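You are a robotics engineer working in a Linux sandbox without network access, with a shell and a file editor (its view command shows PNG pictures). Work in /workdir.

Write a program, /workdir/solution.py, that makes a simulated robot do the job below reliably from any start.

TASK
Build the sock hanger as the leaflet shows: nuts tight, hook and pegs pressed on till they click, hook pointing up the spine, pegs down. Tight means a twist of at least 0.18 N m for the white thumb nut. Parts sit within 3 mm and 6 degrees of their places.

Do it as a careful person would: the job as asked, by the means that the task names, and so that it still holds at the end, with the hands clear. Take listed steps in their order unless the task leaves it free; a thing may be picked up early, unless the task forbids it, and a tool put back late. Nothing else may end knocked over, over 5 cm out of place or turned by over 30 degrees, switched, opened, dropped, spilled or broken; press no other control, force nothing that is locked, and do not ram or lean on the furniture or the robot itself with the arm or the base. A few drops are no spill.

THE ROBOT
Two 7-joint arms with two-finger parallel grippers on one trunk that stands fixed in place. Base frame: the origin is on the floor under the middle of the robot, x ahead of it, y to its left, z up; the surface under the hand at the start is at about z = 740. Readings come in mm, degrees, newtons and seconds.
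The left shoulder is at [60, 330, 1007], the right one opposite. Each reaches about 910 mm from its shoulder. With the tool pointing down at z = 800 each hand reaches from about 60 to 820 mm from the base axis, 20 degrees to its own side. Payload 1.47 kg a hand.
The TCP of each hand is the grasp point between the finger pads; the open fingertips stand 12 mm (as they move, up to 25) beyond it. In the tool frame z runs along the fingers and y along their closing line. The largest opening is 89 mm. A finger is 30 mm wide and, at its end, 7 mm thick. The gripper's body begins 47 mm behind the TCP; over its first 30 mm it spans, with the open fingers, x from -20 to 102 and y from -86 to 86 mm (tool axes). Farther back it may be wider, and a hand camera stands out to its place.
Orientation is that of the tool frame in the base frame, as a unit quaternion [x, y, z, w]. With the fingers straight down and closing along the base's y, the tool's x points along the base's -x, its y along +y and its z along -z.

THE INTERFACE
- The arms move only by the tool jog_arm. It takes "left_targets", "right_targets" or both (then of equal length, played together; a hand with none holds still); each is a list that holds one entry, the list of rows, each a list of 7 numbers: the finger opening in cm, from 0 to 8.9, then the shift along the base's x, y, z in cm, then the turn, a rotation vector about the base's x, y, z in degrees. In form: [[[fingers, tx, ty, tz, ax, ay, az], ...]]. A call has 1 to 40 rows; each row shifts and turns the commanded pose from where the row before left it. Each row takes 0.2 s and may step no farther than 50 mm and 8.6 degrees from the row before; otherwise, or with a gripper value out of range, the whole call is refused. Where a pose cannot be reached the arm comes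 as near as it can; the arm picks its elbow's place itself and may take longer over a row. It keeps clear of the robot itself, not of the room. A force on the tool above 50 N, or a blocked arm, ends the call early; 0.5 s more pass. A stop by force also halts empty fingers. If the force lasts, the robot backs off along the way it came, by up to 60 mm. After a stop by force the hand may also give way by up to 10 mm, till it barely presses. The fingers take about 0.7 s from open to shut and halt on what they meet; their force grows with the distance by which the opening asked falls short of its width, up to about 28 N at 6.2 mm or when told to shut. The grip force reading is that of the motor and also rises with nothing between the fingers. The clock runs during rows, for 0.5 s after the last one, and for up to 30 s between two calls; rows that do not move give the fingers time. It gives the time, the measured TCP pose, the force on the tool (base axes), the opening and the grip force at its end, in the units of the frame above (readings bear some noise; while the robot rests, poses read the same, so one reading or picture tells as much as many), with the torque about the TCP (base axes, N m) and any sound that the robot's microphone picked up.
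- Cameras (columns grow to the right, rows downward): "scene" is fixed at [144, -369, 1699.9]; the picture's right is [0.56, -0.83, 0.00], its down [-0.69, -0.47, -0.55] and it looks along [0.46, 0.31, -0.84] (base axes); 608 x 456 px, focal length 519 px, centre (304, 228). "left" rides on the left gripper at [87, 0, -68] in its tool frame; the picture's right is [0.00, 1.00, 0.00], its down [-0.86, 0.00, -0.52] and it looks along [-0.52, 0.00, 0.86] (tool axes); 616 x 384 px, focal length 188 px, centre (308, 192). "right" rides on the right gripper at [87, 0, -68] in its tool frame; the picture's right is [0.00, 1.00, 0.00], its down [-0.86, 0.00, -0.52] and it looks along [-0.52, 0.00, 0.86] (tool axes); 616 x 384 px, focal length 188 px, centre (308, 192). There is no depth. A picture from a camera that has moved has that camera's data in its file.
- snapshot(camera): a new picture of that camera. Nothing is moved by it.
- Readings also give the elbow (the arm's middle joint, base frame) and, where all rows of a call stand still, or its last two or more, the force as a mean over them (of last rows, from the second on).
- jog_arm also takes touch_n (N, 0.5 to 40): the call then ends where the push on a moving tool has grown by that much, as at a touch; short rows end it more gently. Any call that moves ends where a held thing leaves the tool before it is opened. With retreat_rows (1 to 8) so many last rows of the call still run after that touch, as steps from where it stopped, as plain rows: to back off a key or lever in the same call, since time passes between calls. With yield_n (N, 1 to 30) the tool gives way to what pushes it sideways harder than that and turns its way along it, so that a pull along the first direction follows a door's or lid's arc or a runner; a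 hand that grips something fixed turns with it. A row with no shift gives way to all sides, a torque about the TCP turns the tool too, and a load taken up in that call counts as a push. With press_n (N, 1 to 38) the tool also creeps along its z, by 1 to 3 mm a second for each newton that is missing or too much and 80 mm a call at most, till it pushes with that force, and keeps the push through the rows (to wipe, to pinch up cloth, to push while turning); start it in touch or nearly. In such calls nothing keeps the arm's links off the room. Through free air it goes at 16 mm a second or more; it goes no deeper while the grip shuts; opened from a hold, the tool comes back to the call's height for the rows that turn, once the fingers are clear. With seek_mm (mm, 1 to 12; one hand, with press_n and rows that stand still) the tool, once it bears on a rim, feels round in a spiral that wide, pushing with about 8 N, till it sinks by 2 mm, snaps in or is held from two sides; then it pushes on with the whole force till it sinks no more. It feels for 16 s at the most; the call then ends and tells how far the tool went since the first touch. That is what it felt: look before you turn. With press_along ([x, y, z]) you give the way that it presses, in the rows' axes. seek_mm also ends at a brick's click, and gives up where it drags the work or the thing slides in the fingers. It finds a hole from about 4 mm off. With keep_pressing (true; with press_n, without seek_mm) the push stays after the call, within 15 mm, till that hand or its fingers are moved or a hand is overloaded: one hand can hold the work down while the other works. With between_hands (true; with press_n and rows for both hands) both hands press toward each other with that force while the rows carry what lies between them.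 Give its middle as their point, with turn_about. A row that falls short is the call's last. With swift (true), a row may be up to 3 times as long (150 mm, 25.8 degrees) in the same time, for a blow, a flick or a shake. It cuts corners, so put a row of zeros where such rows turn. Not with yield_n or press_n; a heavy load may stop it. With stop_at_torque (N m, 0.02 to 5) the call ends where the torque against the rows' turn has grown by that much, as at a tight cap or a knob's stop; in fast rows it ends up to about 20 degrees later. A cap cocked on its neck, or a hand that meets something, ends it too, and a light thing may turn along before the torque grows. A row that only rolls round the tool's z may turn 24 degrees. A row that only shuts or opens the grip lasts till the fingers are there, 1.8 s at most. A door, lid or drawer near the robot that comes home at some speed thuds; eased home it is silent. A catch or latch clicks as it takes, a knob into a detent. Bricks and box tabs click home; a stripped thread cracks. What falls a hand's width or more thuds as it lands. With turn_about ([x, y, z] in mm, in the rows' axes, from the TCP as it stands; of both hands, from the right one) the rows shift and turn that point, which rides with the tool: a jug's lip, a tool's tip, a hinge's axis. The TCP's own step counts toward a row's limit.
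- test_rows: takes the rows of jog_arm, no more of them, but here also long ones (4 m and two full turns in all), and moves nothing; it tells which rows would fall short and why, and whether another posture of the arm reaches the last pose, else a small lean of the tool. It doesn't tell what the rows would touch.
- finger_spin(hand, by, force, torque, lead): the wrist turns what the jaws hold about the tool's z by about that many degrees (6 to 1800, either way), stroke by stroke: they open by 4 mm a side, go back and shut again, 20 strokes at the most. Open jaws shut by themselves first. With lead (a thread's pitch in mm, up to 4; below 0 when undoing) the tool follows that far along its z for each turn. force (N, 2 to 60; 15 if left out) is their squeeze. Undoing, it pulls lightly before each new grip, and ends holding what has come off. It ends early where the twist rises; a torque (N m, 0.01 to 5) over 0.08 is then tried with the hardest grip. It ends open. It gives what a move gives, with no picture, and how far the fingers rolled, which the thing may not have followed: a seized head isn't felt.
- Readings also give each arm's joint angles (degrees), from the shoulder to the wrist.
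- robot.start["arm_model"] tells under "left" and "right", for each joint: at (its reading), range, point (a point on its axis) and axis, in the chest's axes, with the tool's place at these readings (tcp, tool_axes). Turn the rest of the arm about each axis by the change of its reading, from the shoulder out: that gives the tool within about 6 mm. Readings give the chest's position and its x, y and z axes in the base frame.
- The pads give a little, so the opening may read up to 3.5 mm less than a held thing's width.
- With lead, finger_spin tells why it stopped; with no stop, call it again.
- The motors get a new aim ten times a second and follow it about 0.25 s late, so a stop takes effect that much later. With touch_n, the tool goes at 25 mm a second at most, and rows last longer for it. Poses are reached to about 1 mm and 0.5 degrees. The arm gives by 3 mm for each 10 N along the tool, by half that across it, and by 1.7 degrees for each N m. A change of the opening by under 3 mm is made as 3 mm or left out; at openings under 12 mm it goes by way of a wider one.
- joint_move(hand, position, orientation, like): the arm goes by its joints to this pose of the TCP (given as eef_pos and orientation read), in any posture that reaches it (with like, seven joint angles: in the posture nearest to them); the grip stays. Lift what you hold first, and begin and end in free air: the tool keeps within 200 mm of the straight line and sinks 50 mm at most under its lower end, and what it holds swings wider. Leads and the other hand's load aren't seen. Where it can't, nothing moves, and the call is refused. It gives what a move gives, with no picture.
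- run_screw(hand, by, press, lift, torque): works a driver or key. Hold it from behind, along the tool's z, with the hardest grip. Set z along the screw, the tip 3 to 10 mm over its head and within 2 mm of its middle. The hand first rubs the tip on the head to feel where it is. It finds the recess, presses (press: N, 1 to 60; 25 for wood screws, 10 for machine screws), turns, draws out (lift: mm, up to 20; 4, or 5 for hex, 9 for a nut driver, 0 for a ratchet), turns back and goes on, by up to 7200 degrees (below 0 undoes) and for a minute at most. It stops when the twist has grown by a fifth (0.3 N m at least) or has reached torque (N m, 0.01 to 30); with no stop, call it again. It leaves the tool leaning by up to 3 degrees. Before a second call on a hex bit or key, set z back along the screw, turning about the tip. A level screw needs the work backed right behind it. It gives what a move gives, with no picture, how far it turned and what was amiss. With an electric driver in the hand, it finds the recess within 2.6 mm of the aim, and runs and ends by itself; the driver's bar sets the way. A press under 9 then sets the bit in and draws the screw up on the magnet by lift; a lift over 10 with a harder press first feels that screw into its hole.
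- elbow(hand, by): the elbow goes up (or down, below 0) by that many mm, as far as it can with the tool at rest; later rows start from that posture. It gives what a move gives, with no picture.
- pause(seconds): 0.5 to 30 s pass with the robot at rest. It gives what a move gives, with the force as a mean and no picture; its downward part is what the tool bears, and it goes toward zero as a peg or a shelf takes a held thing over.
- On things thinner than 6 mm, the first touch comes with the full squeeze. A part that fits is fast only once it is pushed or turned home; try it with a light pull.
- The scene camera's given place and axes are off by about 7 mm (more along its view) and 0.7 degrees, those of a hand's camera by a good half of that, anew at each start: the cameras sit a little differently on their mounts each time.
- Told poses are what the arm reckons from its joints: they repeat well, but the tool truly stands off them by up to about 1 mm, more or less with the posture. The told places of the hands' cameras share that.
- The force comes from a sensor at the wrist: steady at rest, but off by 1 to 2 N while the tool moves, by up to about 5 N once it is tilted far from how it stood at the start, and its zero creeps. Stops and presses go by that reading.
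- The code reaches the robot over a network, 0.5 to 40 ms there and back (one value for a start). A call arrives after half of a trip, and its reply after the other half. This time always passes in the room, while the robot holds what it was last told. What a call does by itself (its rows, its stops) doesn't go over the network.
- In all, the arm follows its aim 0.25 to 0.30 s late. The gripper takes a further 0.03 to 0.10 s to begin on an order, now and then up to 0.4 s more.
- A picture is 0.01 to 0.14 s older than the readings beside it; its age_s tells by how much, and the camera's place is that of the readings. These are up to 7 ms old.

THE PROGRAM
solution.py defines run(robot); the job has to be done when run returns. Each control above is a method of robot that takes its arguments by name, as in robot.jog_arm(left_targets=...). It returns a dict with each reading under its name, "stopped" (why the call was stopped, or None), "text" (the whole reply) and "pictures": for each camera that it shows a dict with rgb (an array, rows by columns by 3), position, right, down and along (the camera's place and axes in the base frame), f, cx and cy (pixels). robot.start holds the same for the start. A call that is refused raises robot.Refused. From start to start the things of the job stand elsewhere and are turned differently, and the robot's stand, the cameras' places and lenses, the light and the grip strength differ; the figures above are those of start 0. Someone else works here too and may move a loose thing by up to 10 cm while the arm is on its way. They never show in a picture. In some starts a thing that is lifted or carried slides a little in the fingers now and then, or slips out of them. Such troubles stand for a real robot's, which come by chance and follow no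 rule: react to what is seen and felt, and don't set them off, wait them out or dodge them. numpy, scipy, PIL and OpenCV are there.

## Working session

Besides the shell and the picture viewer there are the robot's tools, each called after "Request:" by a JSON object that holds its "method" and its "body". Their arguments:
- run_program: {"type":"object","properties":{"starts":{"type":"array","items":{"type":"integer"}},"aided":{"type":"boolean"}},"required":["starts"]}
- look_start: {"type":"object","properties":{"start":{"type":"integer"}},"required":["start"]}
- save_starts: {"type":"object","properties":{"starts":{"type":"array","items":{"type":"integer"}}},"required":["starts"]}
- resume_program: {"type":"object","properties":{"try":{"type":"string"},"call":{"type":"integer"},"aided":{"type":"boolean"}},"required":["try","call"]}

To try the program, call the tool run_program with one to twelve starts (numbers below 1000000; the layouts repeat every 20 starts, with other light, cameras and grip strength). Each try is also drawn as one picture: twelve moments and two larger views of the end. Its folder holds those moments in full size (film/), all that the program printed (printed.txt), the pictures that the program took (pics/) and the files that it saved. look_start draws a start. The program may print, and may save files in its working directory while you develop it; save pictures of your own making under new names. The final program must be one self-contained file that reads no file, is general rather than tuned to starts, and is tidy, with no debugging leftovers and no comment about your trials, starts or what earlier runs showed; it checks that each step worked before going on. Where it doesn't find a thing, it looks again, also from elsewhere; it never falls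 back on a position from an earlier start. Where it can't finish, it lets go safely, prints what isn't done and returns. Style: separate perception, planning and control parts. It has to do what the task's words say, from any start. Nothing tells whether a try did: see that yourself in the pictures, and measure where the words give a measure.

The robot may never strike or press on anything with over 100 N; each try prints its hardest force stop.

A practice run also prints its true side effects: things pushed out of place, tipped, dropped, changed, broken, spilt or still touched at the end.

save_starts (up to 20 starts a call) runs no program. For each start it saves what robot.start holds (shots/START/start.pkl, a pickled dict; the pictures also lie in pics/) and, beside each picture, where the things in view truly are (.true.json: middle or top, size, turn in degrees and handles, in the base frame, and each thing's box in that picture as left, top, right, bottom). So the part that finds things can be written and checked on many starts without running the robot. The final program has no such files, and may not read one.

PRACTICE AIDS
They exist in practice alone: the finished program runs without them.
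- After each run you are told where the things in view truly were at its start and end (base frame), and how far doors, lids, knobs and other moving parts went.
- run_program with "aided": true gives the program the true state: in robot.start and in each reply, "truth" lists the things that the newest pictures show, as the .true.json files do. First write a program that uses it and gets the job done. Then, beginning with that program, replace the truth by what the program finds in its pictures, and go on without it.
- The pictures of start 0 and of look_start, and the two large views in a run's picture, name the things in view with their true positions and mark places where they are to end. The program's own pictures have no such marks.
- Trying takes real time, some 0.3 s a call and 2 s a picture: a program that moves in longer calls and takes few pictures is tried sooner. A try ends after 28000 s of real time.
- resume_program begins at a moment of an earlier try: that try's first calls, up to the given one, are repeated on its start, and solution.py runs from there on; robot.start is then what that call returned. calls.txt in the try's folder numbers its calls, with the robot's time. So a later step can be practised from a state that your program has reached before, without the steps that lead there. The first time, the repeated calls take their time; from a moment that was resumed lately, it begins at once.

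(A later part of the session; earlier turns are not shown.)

```bash
cd /workdir && sed -n 1,380p src/30_perception.py
```

```text
# ======================================================================================================
# Perception: pictures and the fitting of models to them
# ======================================================================================================

Matches = namedtuple('Matches', 'points pixels normals offset strength length gradient')

# How far a fit may shift (mm) and turn (rad) a part: one that lies on known ground, one that may be tilted,
# the assembly as a hand's camera sees it, a nut on its stud, and, in tool axes, a part between the fingers.
LYING = (50, 50, 0.01, 1e-4, 1e-4, 1)
ANYHOW = (50, 50, 6, 0.4, 0.4, 1)
UNCALIBRATED = (50, 50, 5, 0.015, 0.015, 1)
ANCHORED = (50, 50, 0.7, 0.003, 0.003, 1)
ON_STUD = (0.7, 0.7, 1.5, 0.003, 0.003, 1e-4)
IN_HAND = (4, 1, 0.7, 0.005, 0.05, 0.03)
SURE = 0.4                      # the share of a part's edges that has to be found for its pose to be trusted
WIDE_SEARCH, NARROW_SEARCH = (5, 4, 3, 2, 1.5, 1.5), (3, 2, 1.5, 1.5)


def square(size):
    return np.ones((size, size), np.uint8)


def fill(mask, corners, value):
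    cv2.fillConvexPoly(mask, cv2.convexHull(np.round(corners * 8).clip(-1e5, 1e5).astype(np.int32)), value, shift=3)


def sample(image, pixels, interpolation=cv2.INTER_LINEAR, border=cv2.BORDER_CONSTANT):
    return cv2.remap(image, pixels.astype(np.float32), None, interpolation, borderMode=border)


def without_colour_cast(rgb):
    r, g, b = cv2.split(cv2.GaussianBlur(rgb, (0, 0), 0.7))
    total = r + g + b + 20
    grey = (np.abs(r + b - 2 * g) < 0.08 * total) & (np.abs(r - b) < 0.07 * total) & (total > 140) & (total < 700)
    if grey.sum() < 500:
        return rgb
    cast = np.median(rgb[grey] / total[grey, None], axis=0)
    return rgb * (cast.mean() / cast)


class Picture:
    """A hand camera's picture: its colour classes and the signals in which the parts' edges show."""

    def __init__(self, shot, mount, fingers):
        self.focal, self.centre = shot['f'], np.array([shot['cx'], shot['cy']]) - 0.5
        u, _, vt = np.linalg.svd(np.c_[shot['right'], shot['down'], shot['along']])
        self.told = pose_of(shot['position'], u @ vt)
        self.pose = self.told @ twisted(mount)
        self.clear = np.zeros(shot['rgb'].shape[:2], np.uint8)
        self.clear[2:int(self.centre[1] + 0.69 * self.focal), 2:-2] = 1      # the gripper's body fills the rest
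        self.clear = self.behind(fingers).clear

        rgb = without_colour_cast(shot['rgb'].astype(np.float32))
        r, g, b = cv2.split(rgb)
        magenta = 4 * (r + b - 2 * g) / (cv2.GaussianBlur(r + g + b, (0, 0), 3) + 30)
        self.signals = {'pink': magenta, 'teal': -magenta, 'white': np.log(b + 12), 'shade': np.log(rgb.mean(2) + 12)}

        r, g, b = cv2.split(cv2.GaussianBlur(rgb, (0, 0), 0.7))
        total = r + g + b + 20
        magenta, yellow, teal = (r + b - 2 * g) / total, (r - b) / total, (g - r) / total
        ground = np.where(cv2.erode(self.clear, square(7)), b, np.median(b[self.clear > 0]))
        bright = b > 1.35 * cv2.morphologyEx(ground, cv2.MORPH_OPEN, square(65)) + 15
        classes = {'pink': magenta > 0.085, 'teal': teal > 0.055,
                   'wood': (yellow > 0.06) & (magenta < 0.04) & (magenta > -0.15),
                   'white': bright & (np.abs(magenta) < 0.05) & (np.abs(yellow) < 0.065) & (teal < 0.04)}
        self.classes = {name: cv2.morphologyEx(mask.astype(np.uint8), cv2.MORPH_OPEN, square(2))
                        for name, mask in classes.items()}

    @property
    def eye(self):
        return self.pose[:3, 3]

    def project(self, points):
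        local = (points - self.eye) @ self.pose[:3, :3]
        return self.centre + self.focal * local[..., :2] / np.maximum(local[..., 2:], 1)

    def rays(self, pixels):
        flat = (pixels - self.centre) / self.focal
        return np.concatenate([flat, np.ones_like(flat[..., :1])], -1) @ self.pose[:3, :3].T

    def ground(self, pixels, z):
        rays = self.rays(pixels)
        return self.eye + rays * (z - self.eye[2]) / np.minimum(rays[..., 2:], -1e-3)

    def blur(self, point):
        """Millimetres per pixel at a point on the bench."""
        ray = point - self.eye
        return ray @ ray / self.focal / max(-ray[2], 1)

    def is_clear(self, points):
        return sample(self.clear, self.project(points)[None], cv2.INTER_NEAREST)[0] > 0

    def silhouette(self, bodies, margin=0):
        mask = np.zeros_like(self.clear)
        for body in bodies:
            if ((body - self.eye) @ self.pose[:3, 2]).min() > 10:
                fill(mask, self.project(body), 1)
        return cv2.dilate(mask, square(2 * margin + 1))

    def behind(self, bodies):
        """This picture with all that the convex bodies hide left out."""
        rest = copy(self)
        rest.clear = self.clear & (1 - self.silhouette(bodies, margin=2))
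        return rest

    def around(self, point, radius):
        """This picture with all but a level disc round the point left out."""
        rest = copy(self)
        rest.clear = self.clear & self.silhouette([np.insert(arc(*point[:2], radius), 2, point[2], axis=1)])
        return rest

    def shows(self, part):
        return self.is_clear(part.cloud).mean()

    def cover(self, part):
        """The share of the part's silhouette that has its colour."""
        inside = (self.silhouette(part.bodies) & self.clear) > 0
        return self.classes[part.shape.colour][inside].mean() if inside.any() else 0.0

    def overlap(self, part):
        """Like `cover`, but the part's colour just outside its silhouette counts against it."""
        inside = self.silhouette(part.bodies)
        around = cv2.dilate(inside, square(2 * int(10 / self.blur(part.middle)) + 1))
        coloured = self.classes[part.shape.colour] & around
        return (inside & coloured & self.clear).sum() / (((inside | coloured) & self.clear).sum() + 1)

    def matches(self, part, reach):
        """For each edge sample of the model, the picture's edge within `reach` pixels across it."""
        shape, rotation = part.shape, part.pose[:3, :3]
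        index, side, is_outline, length = shape.edges(apply(inverse(part.pose), self.eye), rotation[2])
        points = apply(part.pose, shape.points[index])
        seen = self.is_clear(points) if len(index) else np.zeros(0, bool)
        if seen.sum() < 5:
            return None
        index, side, is_outline, length, points = (values[seen] for values in (index, side, is_outline, length, points))
        pixels = self.project(points)
        along = self.project(points + 0.1 * shape.tangent[index] @ rotation.T) - pixels
        outward = self.project(points + 0.1 * side @ rotation.T) - pixels
        normals = np.c_[-along[:, 1], along[:, 0]] / np.maximum(np.linalg.norm(along, axis=1), 1e-9)[:, None]
        normals *= np.sign((outward * normals).sum(1))[:, None]

        steps = np.arange(-reach - 1.5, reach + 1.51, 0.5)
        across = pixels[:, None] + steps[:, None] * normals[:, None]
        colour, shade = (sample(self.signals[name], across, cv2.INTER_CUBIC, cv2.BORDER_REPLICATE)
                         for name in (shape.colour, 'shade'))
        profile = np.where(is_outline[:, None], colour, shade)
        fall = (profile[:, :-4] + profile[:, 1:-3] - profile[:, 3:-1] - profile[:, 4:]) / 2
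        before, peak, after, steps = fall[:, :-2], fall[:, 1:-1], fall[:, 2:], steps[3:-3]
        merit = np.where((peak >= before) & (peak > after), peak, 0) * np.exp(-0.5 * (steps / reach) ** 2)
        best = np.arange(len(merit)), merit.argmax(1)
        bend = np.minimum(before[best] - 2 * peak[best] + after[best], -1e-6)
        offset = steps[best[1]] + np.clip(0.25 * (before[best] - after[best]) / bend, -0.25, 0.25)
        strength = np.clip((np.where(merit[best] > 0, peak[best], 0) - 0.04) / 0.2, 0, 1)

        scale = self.focal / ((points - self.eye) @ self.pose[:3, 2])
        gradient = np.c_[normals, -(normals * (pixels - self.centre)).sum(1) / self.focal] * scale[:, None]
        return Matches(points, pixels, normals, offset, strength, np.minimum(length * scale, 2),
                       gradient @ self.pose[:3, :3].T)


def fit(parts, pictures, freedom, reaches=WIDE_SEARCH, axes=np.eye(3)):
    """Moves the parts as one rigid body until their edges meet those in the pictures."""
    pivot, moved = np.mean([part.middle for part in parts], axis=0), np.zeros(6)
    turned_axes = np.kron(np.eye(2), axes)
    prior = turned_axes @ np.diag(1 / np.square(freedom)) @ turned_axes.T
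    for reach in reaches:
        normal, pull = prior.copy(), -prior @ moved
        for part, picture in product(parts, pictures):
            if found := picture.matches(part, reach):
                weight = 0.3 * found.strength * found.length / (1 + (found.offset / (0.35 * reach)) ** 2) ** 2
                jacobian = np.c_[found.gradient, np.cross(found.points - pivot, found.gradient)]
                normal += jacobian.T @ (jacobian * weight[:, None])
                pull += jacobian.T @ (weight * found.offset)
        step = np.linalg.solve(normal, pull)
        motion = nudged(shifted(*pivot), step) @ shifted(*-pivot)
        for part in parts:
            part.pose = motion @ part.pose
        pivot, moved = pivot + step[:3], moved + step


def slide_onto_colour(parts, picture, within=16.0):
    """Shifts the parts over the ground to where their silhouettes cover most of their colours; returns that share."""
    middle = np.mean([part.middle for part in parts], axis=0)
    reach = int(np.clip(within * picture.focal / np.linalg.norm(middle - picture.eye), 2, 200))
    scores, area = np.zeros((2 * reach + 1, 2 * reach + 1), np.float32), 1
    for part in parts:
        stencil = picture.silhouette(part.bodies)
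        left, top, width, height = cv2.boundingRect(stencil)
        area += int(stencil.sum())
        if width:
            colour = np.pad(np.where(picture.clear, picture.classes[part.shape.colour], 0.4), reach)
            field = colour[top:top + height + 2 * reach, left:left + width + 2 * reach]
            stencil = stencil[top:top + height, left:left + width]
            scores += cv2.matchTemplate(field.astype(np.float32), stencil.astype(np.float32), cv2.TM_CCORR)
    steps = np.indices(scores.shape)[::-1].reshape(2, -1).T - reach
    step = steps[np.argmax((scores.ravel() + 1) * (1 - 0.15 * np.linalg.norm(steps, axis=1) / reach))]
    shift = picture.ground(picture.project(middle) + step, middle[2]) - middle
    for part in parts:
        part.pose = shifted(*shift) @ part.pose
    return scores.max() / area


def slide_in_depth(part, pictures):
    """Moves the part along the first picture's line of sight to where the other pictures show it too."""
    sight = (part.middle - pictures[0].eye) / (part.middle - pictures[0].eye)[2]
    moved = [part.at(shifted(*sight * height) @ part.pose) for height in (0, 4, -4, 8, -8, 12, -12, 17)]
    part.pose = max(moved, key=lambda guess: sum(picture.overlap(guess) for picture in pictures[1:])).pose


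def agreement(parts, pictures):
    """The share of the models' visible edges that the pictures bear out."""
    found = [matches for part, picture in product(parts, pictures) if (matches := picture.matches(part, 1.5))]
    borne_out = sum((m.length * np.minimum(2 * m.strength, 1) * np.exp(-(m.offset / 0.8) ** 2)).sum() for m in found)
    return borne_out / (sum(m.length.sum() for m in found) + 20)


def ring_evidence(part, picture):
    """Above zero where a peg's spring ring cuts across the pink of its handles as it should, below where it doesn't."""
    sight = picture.eye - part.middle
    if part.kind != 'peg' or picture.blur(part.middle) > 1.3 or sight @ part.pose[:3, 2] < 0.6 * np.linalg.norm(sight):
        return 0.0
    handles = np.array([[(side * 5.3, -26.7, 11.4), (side * 4.85, -29.3, 11.4), (side * 4.4, -31.9, 11.4)]
                        for side in (-1, 1)])
    before, crossing, after = sample(picture.signals['pink'], picture.project(apply(part.pose, handles))).mean(0)
    dip = 1 - 2 * crossing / max(before + after, 0.1)
    return float(np.clip(2 * (dip - 0.12), -0.2, 0.2))


def hole_evidence(part, picture):
    """Above zero where the end of a nut that faces the camera is open or closed as it should be, else below."""
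    facing = unit(picture.eye - part.middle) @ part.pose[:3, 2]
    if part.kind != 'nut' or picture.blur(part.middle) > 1.5 or abs(facing) < 0.5:
        return 0.0
    rings = np.insert([arc(0, 0, radius, count=12) for radius in (2, 7)], 2, 18.0 * (facing > 0), axis=2)
    middle, rim = sample(picture.signals['shade'], picture.project(apply(part.pose, rings)))
    return float(np.clip(np.median(rim) - np.percentile(middle, 25) - 0.3, -0.15, 0.15) * -np.sign(facing))


def merit(part, pictures):
    marks = max((ring_evidence(part, picture) + hole_evidence(part, picture) for picture in pictures), key=abs)
    return agreement([part], pictures) + np.mean([picture.overlap(part) for picture in pictures]) + marks


def best_fit(guesses, pictures, freedom):
    for guess in guesses:
        slide_onto_colour([guess], pictures[0])
        fit([guess], pictures, freedom)
    return max(guesses, key=lambda guess: merit(guess, pictures))


def refit_held(held, tool, picture):
    """The part between the fingers, in the tool frame, as the picture shows it; None if it doesn't."""
    guesses = [held.at(tool @ shifted(x=slide) @ held.pose) for slide in (0, 5, -5, 10, -10)]
    for guess in guesses:
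        fit([guess], [picture], IN_HAND, axes=tool[:3, :3])
    best = max(guesses, key=lambda guess: agreement([guess], [picture]) + 0.05 * (guess is guesses[0]))
    return held.at(inverse(tool) @ best.pose) if agreement([best], [picture]) > 0.75 * SURE else None


@cache
def stencils(kind, cell):
    """The part's outline from above, about its middle, at yaws fine enough for a first guess."""
    shape = SHAPES[kind]
    half = int(shape.radius / cell) + 1
    found = []
    for yaw in np.linspace(0, 360, 1 if kind == 'nut' else 2 * int(shape.radius * 0.45), endpoint=False):
        stencil = np.zeros((2 * half + 1, 2 * half + 1), np.float32)
        for body in shape.bodies:
            fill(stencil, apply(turned('z', yaw), body - shape.middle)[:, :2] / cell + half, 1)
        found.append((yaw, stencil))
    return found


def explain_blob(picture, blob, kinds, bench, cell=2.5):
    """The parts, lying flat, whose outlines make up a blob of their colour."""
    z = bench.board_z + 3
    spots = picture.ground(np.argwhere(blob)[:, ::-1], z)
    margin = max(SHAPES[kind].radius for kind in kinds) + 10
    low, high = spots.min(0) - margin, spots.max(0) + margin
    x, y = np.meshgrid(np.arange(low[0], high[0], cell), np.arange(low[1], high[1], cell))
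    cells = np.dstack([x, y, np.full_like(x, z)])
    votes = sample(np.where(blob, 1, -0.7 * picture.clear).astype(np.float32), picture.project(cells))
    parts = []
    while len(parts) < 4:
        ranked = []
        for kind in kinds:
            for yaw, stencil in stencils(kind, cell):
                _, score, _, (column, row) = cv2.minMaxLoc(cv2.matchTemplate(votes, stencil, cv2.TM_CCORR))
                if score > 0.2 * stencil.sum():
                    ranked.append((score, kind, yaw, row, column, stencil))
        if not ranked:
            break
        _, kind, yaw, row, column, stencil = max(ranked, key=lambda entry: entry[0])
        size = len(stencil)
        votes[row:row + size, column:column + size][cv2.dilate(stencil, square(5)) > 0] = -0.2
        guesses = [bench.laid(kind, turned('z', yaw + flip), picture.eye, cells[row + size // 2, column + size // 2])
                   for flip in (0, 180)]
        parts.append(best_fit(guesses, [picture], LYING))
    return parts


def sightings(pictures, parts):
    """Which points of which part show where in which picture, however far off the camera's told place is."""
    found = []
    for (view, picture), (index, part) in product(enumerate(pictures), enumerate(parts)):
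        if picture.blur(part.middle) < 2.6 and picture.shows(part) > 0.45:
            guesses = [part.at(shifted(z=z) @ part.pose) for z in (-6, 0, 6)]
            fitted = best_fit(guesses, [picture], UNCALIBRATED)
            if agreement([fitted], [picture]) > 0.5:
                edges = picture.matches(fitted, 1.5)
                found.append((view, index, apply(inverse(fitted.pose), edges.points),
                              edges.pixels + edges.normals * edges.offset[:, None], edges.normals,
                              0.5 * np.sqrt(edges.strength * edges.length)))
    return found


def calibrate(pictures, parts):
    """A camera's true seat on its hand, from level parts that it saw from several sides; None if it saw too few."""
    def residuals(values):
        slacks, places = np.split(values[6:].reshape(-1, 3), [len(pictures)])
        errors = [2 * slacks.ravel(), 0.01 * places.ravel(), 0.1 * values[:3], 50 * values[3:6]]
        for view, index, points, pixels, normals, weight in seen:
            picture, (x, y, yaw) = pictures[view], places[index]
            camera = shifted(*slacks[view]) @ picture.told @ twisted(values[:6])
            local = apply(inverse(camera) @ parts[index].pose @ level(x, y, 0, yaw), points)
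            miss = picture.centre + picture.focal * local[:, :2] / local[:, 2:] - pixels
            errors.append(weight * (miss * normals).sum(1))
        return np.concatenate(errors)

    values = np.zeros(6 + 3 * len(pictures) + 3 * len(parts))
    for _ in range(2):
        seen = sightings(pictures, parts)
        sides = {(index, round(bearing(pictures[view].told[:3, 0]) / 60)) for view, index, *_ in seen}
        if len(sides) - len({index for index, _ in sides}) < 2:
            return None
        values = least_squares(residuals, values, loss='soft_l1', f_scale=0.3, x_scale='jac', max_nfev=15).x
        for picture in pictures:
            picture.pose = picture.told @ twisted(values[:6])
    return values[:6]


# ======================================================================================================
# Perception: the bench and the parts on it
# ======================================================================================================

GRID_CELL, GRID_CORNER, GRID_SIZE = 3.0, np.array([120.0, -900.0]), (600, 330)
LEAFLET_HEIGHT, LEAFLET_LEAN = 275.0, 0.45


def grid_points(z):
    rows, columns = np.indices(GRID_SIZE)
    return np.dstack([GRID_CORNER[0] + GRID_CELL * columns, GRID_CORNER[1] + GRID_CELL * rows, np.full(GRID_SIZE, z)])


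def regions(mask, least_area):
    """The outlines of a grid mask's regions in mm, the largest first."""
    outlines = cv2.findContours(mask.astype(np.uint8), cv2.RETR_EXTERNAL, cv2.CHAIN_APPROX_NONE)[0]
    outlines = [(GRID_CORNER + GRID_CELL * outline[:, 0]).astype(np.float32) for outline in outlines]
    return sorted((outline for outline in outlines if cv2.contourArea(outline) > least_area),
                  key=cv2.contourArea, reverse=True)


def side_planes(outline):
    """Upright planes (normal, offset) round an outline's convex hull, facing outward."""
    return np.insert(ConvexHull(outline).equations, 2, 0.0, axis=1)


def rectangle_planes(outline):
    """The four sides of a rectangular outline, regardless of bumps on them."""
    rough = side_planes(cv2.boxPoints(cv2.minAreaRect(outline)))
    nearest = (outline @ rough[:, :2].T + rough[:, 3]).argmax(1)
    normal = max(rough, key=lambda plane: plane[0])[:2]
    for side in np.flatnonzero(rough[:, 0] < -0.7):
        dx, dy, _, _ = cv2.fitLine(outline[nearest == side], cv2.DIST_L1, 0, 0.01, 0.001).ravel()
        normal = np.array([dy, -dx]) * np.sign(dy)
    planes = []
    for side, plane in enumerate(rough):
        way = direction(bearing(normal) + 90 * round((bearing(plane) - bearing(normal)) / 90))
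```

```bash
cd /workdir && sed -n 380,708p src/30_perception.py
```

```text
        way = direction(bearing(normal) + 90 * round((bearing(plane) - bearing(normal)) / 90))
        planes.append(np.r_[way, -np.median(outline[nearest == side] @ way[:2])])
    return np.array(planes)


def outside(planes, points):
    """How far the points are outside a convex solid; below zero within it."""
    return (points @ planes[:, :3].T + planes[:, 3]).max(-1)


class Bench:
    """The wooden table, the dark board on it, and what stands in the hands' way: leaflet and side walls."""

    def __init__(self, pictures, board_z):
        self.board_z, self.table_z = board_z, board_z - BOARD_THICKNESS
        cells = grid_points(board_z)
        seen, wood = np.zeros(GRID_SIZE), np.zeros(GRID_SIZE)
        for picture in pictures:
            pixels = picture.project(cells)
            seen += sample(picture.clear, pixels, cv2.INTER_NEAREST)
            wood += sample(picture.classes['wood'] & picture.clear, pixels, cv2.INTER_NEAREST)
        is_wood = cv2.morphologyEx((wood > 0.5 * seen).astype(np.uint8), cv2.MORPH_OPEN, square(3))
        top = regions(is_wood, 20000)
        if not top:
            raise Setback('the table is not in view')
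        self.table = side_planes(np.vstack(top))
        on_table = outside(self.table, cells) < -GRID_CELL

        covered = ((wood <= 0.5 * seen) & on_table).astype(np.uint8)
        boards = regions(cv2.morphologyEx(covered, cv2.MORPH_OPEN, square(25)), 100000)
        if not boards:
            raise Setback('the board is not in view')
        self.board = rectangle_planes(boards[0])
        self.ahead = bearing(max(self.board, key=lambda plane: plane[0]))

        covered[outside(self.board, cells) < 20] = 0
        hidden = covered & cv2.dilate(cv2.erode(covered, square(11)), square(19))
        self.leaflets = [self._wedge(outline) for outline in regions(hidden, 10000)]
        self.walls = [np.r_[-normal, (np.vstack(top) @ normal[:2]).max()][None]
                      for normal in (direction(self.ahead - 90), direction(self.ahead + 90))]

    def _wedge(self, outline):
        """The space that a leaflet and its stand take up, from the foot of the region that they hide."""
        def foot(angle):
            depth = outline @ direction(angle)[:2]
            return outline[np.abs(depth - np.percentile(depth, 8)) < 4]

        angle = max(self.ahead + np.arange(-30, 30, 0.5), key=lambda angle: len(foot(angle)))
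        ways = [direction(angle + side) for side in (180, 90, -90)]
        planes = [np.r_[way, -(foot(angle) @ way[:2]).max() - 3] for way in ways]
        planes[0] += LEAFLET_LEAN * np.array([0, 0, 1, -self.table_z])
        return np.vstack([*planes, (0, 0, 1, -self.table_z - LEAFLET_HEIGHT)])

    def ground_z(self, points, margin=0.0):
        return np.where(outside(self.board, points) < margin, self.board_z, self.table_z)

    def room(self, points):
        """The least distance of the points from leaflet and walls."""
        return min(outside(planes, points).min() for planes in self.leaflets + self.walls)

    def room_for_arm(self, stance):
        """About how far the forearm's bulge stays from the walls; the elbow swings the way the wrist leans."""
        wrist = apply(stance.pose, [(0, 0, -WRIST_BEHIND), (0, 0, -1.6 * WRIST_BEHIND)])
        return min(outside(planes, wrist).min() for planes in self.walls) - FOREARM_BULGE

    def open_view(self, picture):
        """The pixels that show the table or what lies on it; a bar may stick out over its edge."""
        rows, columns = picture.clear.shape
        ends = picture.ground(np.dstack(np.meshgrid(np.arange(1.5, columns, 4), np.arange(1.5, rows, 4))), self.board_z)
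        is_open = outside(self.table, ends) < 8
        for planes, share in product(self.leaflets, np.linspace(0.2, 1, 17)):
            is_open &= outside(planes, picture.eye + share * (ends - picture.eye)) > 2
        is_open = cv2.resize(is_open.astype(np.uint8), (columns, rows), interpolation=cv2.INTER_NEAREST)
        blobs = cv2.connectedComponents(picture.classes['teal'])[1]
        is_bar = np.bincount(blobs.ravel(), is_open.ravel() - 0.5) > 0
        return (is_open | cv2.dilate(picture.classes['teal'] & is_bar[blobs], square(15))) & picture.clear

    def laid(self, kind, attitude, eye, spot):
        """The part in that attitude on the ground, with its middle on the ray from `eye` through `spot`."""
        shape = SHAPES[kind]
        z = self.ground_z(spot) - apply(attitude, shape.hull - shape.middle)[:, 2].min()
        middle = eye + (spot - eye) * (z - eye[2]) / (spot[2] - eye[2])
        return Part(kind, shifted(*middle) @ attitude @ shifted(*-shape.middle))

    def bears_level(self, part):
        """Whether the part lies wholly on the table, or with its weight well on the board."""
        return (outside(self.board, apply(part.pose, part.shape.weight_at)) < -10
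                or outside(self.board, part.cloud).min() > 8)

    def ways_to_lie(self, part):
        """The part as it is and, if it is near the board's edge, leaning on that edge."""
        beyond = part.cloud @ self.board[:, :3].T + self.board[:, 3]
        if beyond.max() < 5 or beyond.max(1).min() > 8:
            return [part]
        edge = self.board[beyond.max(0).argmax()]
        lying = shifted(z=self.board_z - part.hull[:, 2].min()) @ part.pose
        hinge = np.r_[(part.middle - edge[:3] * (edge[:3] @ part.middle + edge[3]))[:2], self.board_z]
        tipping = np.cross(UP, edge[:3]) * np.arcsin(BOARD_THICKNESS / max(beyond.max(), 20))
        return [part, part.at(nudged(shifted(*hinge), np.r_[0, 0, 0, tipping]) @ shifted(*-hinge) @ lying)]


class Scene:
    """What lies where: the loose parts and those that are built in, kept up to date by every picture."""

    def __init__(self, bench):
        self.bench, self.loose, self.built = bench, [], {}
        self.play = {}      # by how much each bar is swung about its stud

    @property
    def parts(self):
        return self.loose + list(self.built.values())

    @property
    def frame(self):
        return [part for part in self.built.values() if part.kind == 'spine' or part.kind in PIN_X]

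    def loose_ones(self, kind):
        return [part for part in self.loose if part.kind == kind]

    def lacks(self, kind):
        return sum(seat.kind == kind for seat in LEAFLET) > sum(part.kind == kind for part in self.parts)

    def build_in(self, seat, pose):
        self.built[seat.name] = Part(seat.kind, pose)
        self._place_assembly(self.built['spine'].pose)

    def take_out(self, seat):
        self.loose.append(self.built.pop(seat.name))

    def update(self, picture, held=None):
        view = picture.behind(held.bodies if held else [])
        whole = view.clear
        view.clear = whole & self.bench.open_view(picture)
        self.follow_assembly(view)
        apart = {colour: self._without_built(view, colour) for colour in COLOURS}
        self.loose = [part for part in self.loose if self._still_there(part, apart[part.shape.colour])]
        if not held:
            self._find_new_parts(view, whole)

    def _place_assembly(self, spine_pose):
        for seat in LEAFLET:
            if seat.name in self.built:
                base = self.built[seat.parent].pose @ seat.place if seat.parent else spine_pose
                self.built[seat.name].pose = base @ turned('z', self.play.get(seat.name, 0))

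    def _without_built(self, picture, colour):
        alike = [part for part in self.built.values() if part.shape.colour == colour]
        return picture.behind([body for part in alike for body in part.bodies])

    def _bare_frame(self, picture):
        return picture.behind([body for part in self.built.values() if part not in self.frame for body in part.bodies])

    def _frame_in(self, picture, within, swings):
        """Copies of the frame's parts, at most that far shifted and swung, as the picture shows them; else None."""
        trials, spine = [], self.built['spine'].pose
        for swing in swings:
            trial = [part.at(spine @ turned('z', swing) @ inverse(spine) @ part.pose) for part in self.frame]
            trials.append((slide_onto_colour(trial, picture, within) if within else 1, trial))
        trials = [trial for _, trial in sorted(trials, key=lambda entry: -entry[0])[:4]]
        for trial in trials:
            fit(trial, [picture], LYING)
        best = max(trials, key=lambda trial: agreement(trial, [picture]))
        cover = min(picture.cover(part) for part in best[1:] or best)
        return best if agreement(best, [picture]) > (0.7 * SURE if cover > 0.85 else SURE) and cover > 0.5 else None

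    def follow_assembly(self, picture):
        frame = self.frame
        if not frame or picture.blur(frame[0].middle) > 3 or np.mean([picture.shows(part) for part in frame]) < 0.4:
            return
        bare = self._bare_frame(picture)
        found = [self._frame_in(bare, 0, [0]), self._frame_in(bare, 20, range(-8, 9, 2))]
        found = [trial for trial in found if trial] or [self._frame_in(picture, 150, range(-60, 61, 3))]
        if found[0] is None:
            return
        spine, *bars = max(found, key=lambda trial: agreement(trial, [bare]))
        is_sharp = picture.blur(spine.middle) < 1.8
        for bar in bars:
            if is_sharp and bare.shows(bar) > 0.5:
                fit([bar], [bare], LYING, NARROW_SEARCH)
                self.play[f'{bar.kind} bar'] = np.clip(yaw_of(inverse(spine.pose) @ bar.pose), -3, 3)
        if is_sharp or np.abs(spine.hull - frame[0].hull).max() > 5:
            self._place_assembly(level(*spine.pose[:2, 3], self.bench.board_z, yaw_of(spine.pose)))

    def swing_of(self, kind, picture):
        """By how many degrees a bar is out of square with the spine; None if the picture doesn't tell."""
        bare, frame = self._bare_frame(picture), [copy(part) for part in self.frame]
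        fit(frame, [bare], LYING)
        spine, bar = frame[0], next(part for part in frame if part.kind == kind)
        between_bars = bare.behind([body for part in frame[1:] for body in part.bodies])
        for part, view in ((spine, between_bars), (bar, bare)):
            guesses = [part.at(part.pose @ turned('z', swing)) for swing in (0, 1.5, -1.5, 3, -3)]
            for guess in guesses:
                fit([guess], [view], ANCHORED)
            part.pose = max(guesses, key=lambda guess: agreement([guess], [view])).pose
            if agreement([part], [view]) < 0.6 * SURE:
                return None
        return yaw_of(inverse(spine.pose) @ bar.pose)

    def locate_seat(self, seat, picture):
        """The seat's pose as this very picture shows the frame round it; None if it doesn't show."""
        parent, own = self.built[seat.parent], self.built.get(seat.name)
        believed = parent.pose @ seat.place
        carriers = [copy(part) for part in (self.frame if parent.kind == 'spine' else [parent]) if part is not own]
        view = self._bare_frame(picture).behind(own.bodies if own else []).around(believed[:3, 3], 100)
        fit(carriers, [view], ANCHORED)
        pose = carriers[0].pose @ seat.place
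        return level(*pose[:2, 3], believed[2, 3], yaw_of(pose)) if agreement(carriers, [view]) > 0.75 * SURE else None

    @staticmethod
    def misfit(kind, place, picture):
        """How far, in mm and degrees, a part is off its place; without end if it doesn't show there."""
        ways = [shifted(z=z) for z in (0, 4, 8)] if kind == 'nut' else [turned('z', swing) for swing in (0, 7, -7)]
        guesses = [Part(kind, place @ way) for way in ways]
        for guess in guesses:
            fit([guess], [picture], ON_STUD if kind == 'nut' else ANCHORED)
        best = max(guesses, key=lambda guess: agreement([guess], [picture]))
        if agreement([best], [picture]) < (0.6 * SURE if picture.cover(best) > 0.4 else SURE):
            return np.inf, np.inf
        return gap(best.pose[:3, 3], place[:3, 3]), abs(yaw_of(inverse(place) @ best.pose))

    def _still_there(self, part, view):
        blur, shown = view.blur(part.middle), view.shows(part)
        if shown < 0.6 or blur > 3.5:
            return True
        may_flip = not part.examined and blur < 0.8 * part.blur
        unmoved = copy(part)
        fit([unmoved], [view], LYING, NARROW_SEARCH)
        trial = best_fit(self._guesses(part, view) if may_flip else [copy(part)], [view], LYING)
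        trial = max(trial, unmoved, key=lambda guess: merit(guess, [view]))
        has_moved = gap(trial.middle, part.middle) > 2 + 3 * blur
        if view.cover(trial) < 0.5 and agreement([trial], [view]) < SURE:
            return shown < 0.8 or view.cover(part) > 0.3
        if shown > 0.8 and (blur < part.blur or has_moved):
            part.pose, part.blur, part.examined = trial.pose, blur, part.examined and not has_moved
        return True

    def _guesses(self, part, picture, rolls=(0,), step=180):
        """The part where it is, rolled about its length and swung round in steps.

        A nut is also tried a little aside, and a bar one pin farther along, where it looks much the same.
        """
        axis, yaw, slides = 'y', yaw_of(part.pose), (0,)
        if part.kind in PIN_X:
            axis, yaw, slides = 'x', bearing(part.pose[:3, 0]), np.ptp(PIN_X[part.kind][:2]) * np.array([0, 1, -1])
        elif part.kind == 'nut':
            step, slides = min(step, 90), (6,)
        return [self.bench.laid(part.kind, turned('z', yaw + swing) @ turned(axis, roll), picture.eye,
                                part.middle + slide * direction(yaw + swing))
                for slide, roll, swing in product(slides, rolls, range(0, 360, step))]

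    def _find_new_parts(self, view, whole):
        fringe = cv2.dilate(1 - whole, square(3)) > 0
        for colour in COLOURS:
            kinds = [kind for kind in SHAPES if SHAPES[kind].colour == colour and not self._is_used_up(kind)]
            known = [body for part in self.parts if part.shape.colour == colour for body in part.bodies]
            fresh = view.classes[colour] & view.clear & (1 - view.silhouette(known, margin=3))
            fresh = cv2.morphologyEx(fresh, cv2.MORPH_CLOSE, square(3))
            count, labels, stats, middles = cv2.connectedComponentsWithStats(fresh)
            for label in range(1, count if kinds else 0):
                blur = view.blur(view.ground(middles[label], self.bench.board_z))
                if blur > 3.5 or not 200 < stats[label, cv2.CC_STAT_AREA] * blur ** 2 < 30000:
                    continue
                blob = labels == label
                for part in explain_blob(view, blob, kinds, self.bench):
                    may_be_more = part.kind in ('short', 'nut') and (blob & fringe).any()
                    if view.shows(part) > 0.8 and not may_be_more:
                        self._admit(part, view, blur)

    def _is_used_up(self, kind):
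        return all(seat.name in self.built for seat in LEAFLET if seat.kind == kind)

    def _admit(self, part, view, blur):
        if view.cover(part) < 0.5 or (part.shape.colour == 'white' and agreement([part], [view]) < 0.3):
            return
        alike = [other.cloud for other in self.parts if other.shape.colour == part.shape.colour]
        if not alike or (cKDTree(np.vstack(alike)).query(part.cloud)[0] < 5).mean() < 0.5:
            part.blur = blur
            self.loose.append(part)

    def come_to_rest(self, part):
        """How a part that is let go just over the ground is likely to lie."""
        return self.bench.laid(part.kind, part.shape.settled(part.pose), part.middle + 1000 * UP, part.middle)

    def lies_flat(self, part, picture):
        """Whether the picture shows the part lying level and face up; if so, it is posed by it."""
        if part.kind == 'nut':      # from one place it looks much the same however it lies
            return False
        picture = self._without_built(picture, part.shape.colour)
        best = best_fit(self._guesses(part, picture, rolls=(0, 180)), [picture], LYING)
        is_flat = (max(tilt_of(best.pose), tilt_of(part.pose)) < 30 and self.bench.bears_level(best)
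                   and agreement([best], [picture]) > SURE)
        if is_flat:
            part.pose, part.blur, part.examined = best.pose, picture.blur(best.middle), True
        return is_flat

    def _credit(self, guess, pictures):
        """The guess's merit, less what it floats or sinks and, away from the board's edge, what it is off balance."""
        on_level = self.bench.bears_level(guess)
        afloat = on_level * abs((guess.hull[:, 2] - self.bench.ground_z(guess.hull)).min())
        unsteady = on_level * angle_between(guess.shape.settled(guess.pose)[2, :3], guess.pose[2, :3])
        return merit(guess, pictures) - np.clip((afloat - 1) / 8, 0, 0.3) - min(unsteady / 100, 0.2)

    def _best_attitude(self, part, pictures):
        if part.kind in ('nut', 'hook'):
            guesses = self._guesses(part, pictures[0], (0, 45, 90, 180), step=30)
        else:
            guesses = self._guesses(part, pictures[0], (0, 30, -30, 90, -90, 180))
        guesses = [way for guess in guesses for way in self.bench.ways_to_lie(guess)]
        for guess in guesses:
            slide_onto_colour([guess], pictures[0])
            slide_in_depth(guess, pictures)
            fit([guess], pictures, ANYHOW)
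        guesses = sorted(guesses, key=lambda guess: -self._credit(guess, pictures))[:5]
        for guess in guesses:
            fit([guess], pictures, ANYHOW)
        return max(guesses, key=lambda guess: self._credit(guess, pictures))

    def find_attitude(self, part, pictures):
        """Poses a part that may lean, or lie on its side or back, by several pictures; False if it can't."""
        pictures = [self._without_built(picture, part.shape.colour) for picture in pictures]
        best = self._best_attitude(part, pictures)
        if gap(best.middle, part.middle) > 6:
            best = max(best, self._best_attitude(best, pictures), key=lambda guess: self._credit(guess, pictures))
        flat = best_fit(self._guesses(best, pictures[0], rolls=(0, 180)), pictures, LYING)
        is_alike = angle_between(flat.pose[:3, 2], best.pose[:3, 2]) < 25
        if self.bench.bears_level(flat) and merit(flat, pictures) > self._credit(best, pictures) - 0.2 * is_alike:
            best = flat
        part.pose, part.blur, part.examined = best.pose, min(picture.blur(best.middle) for picture in pictures), True
        return merit(best, pictures) > 0.9
```

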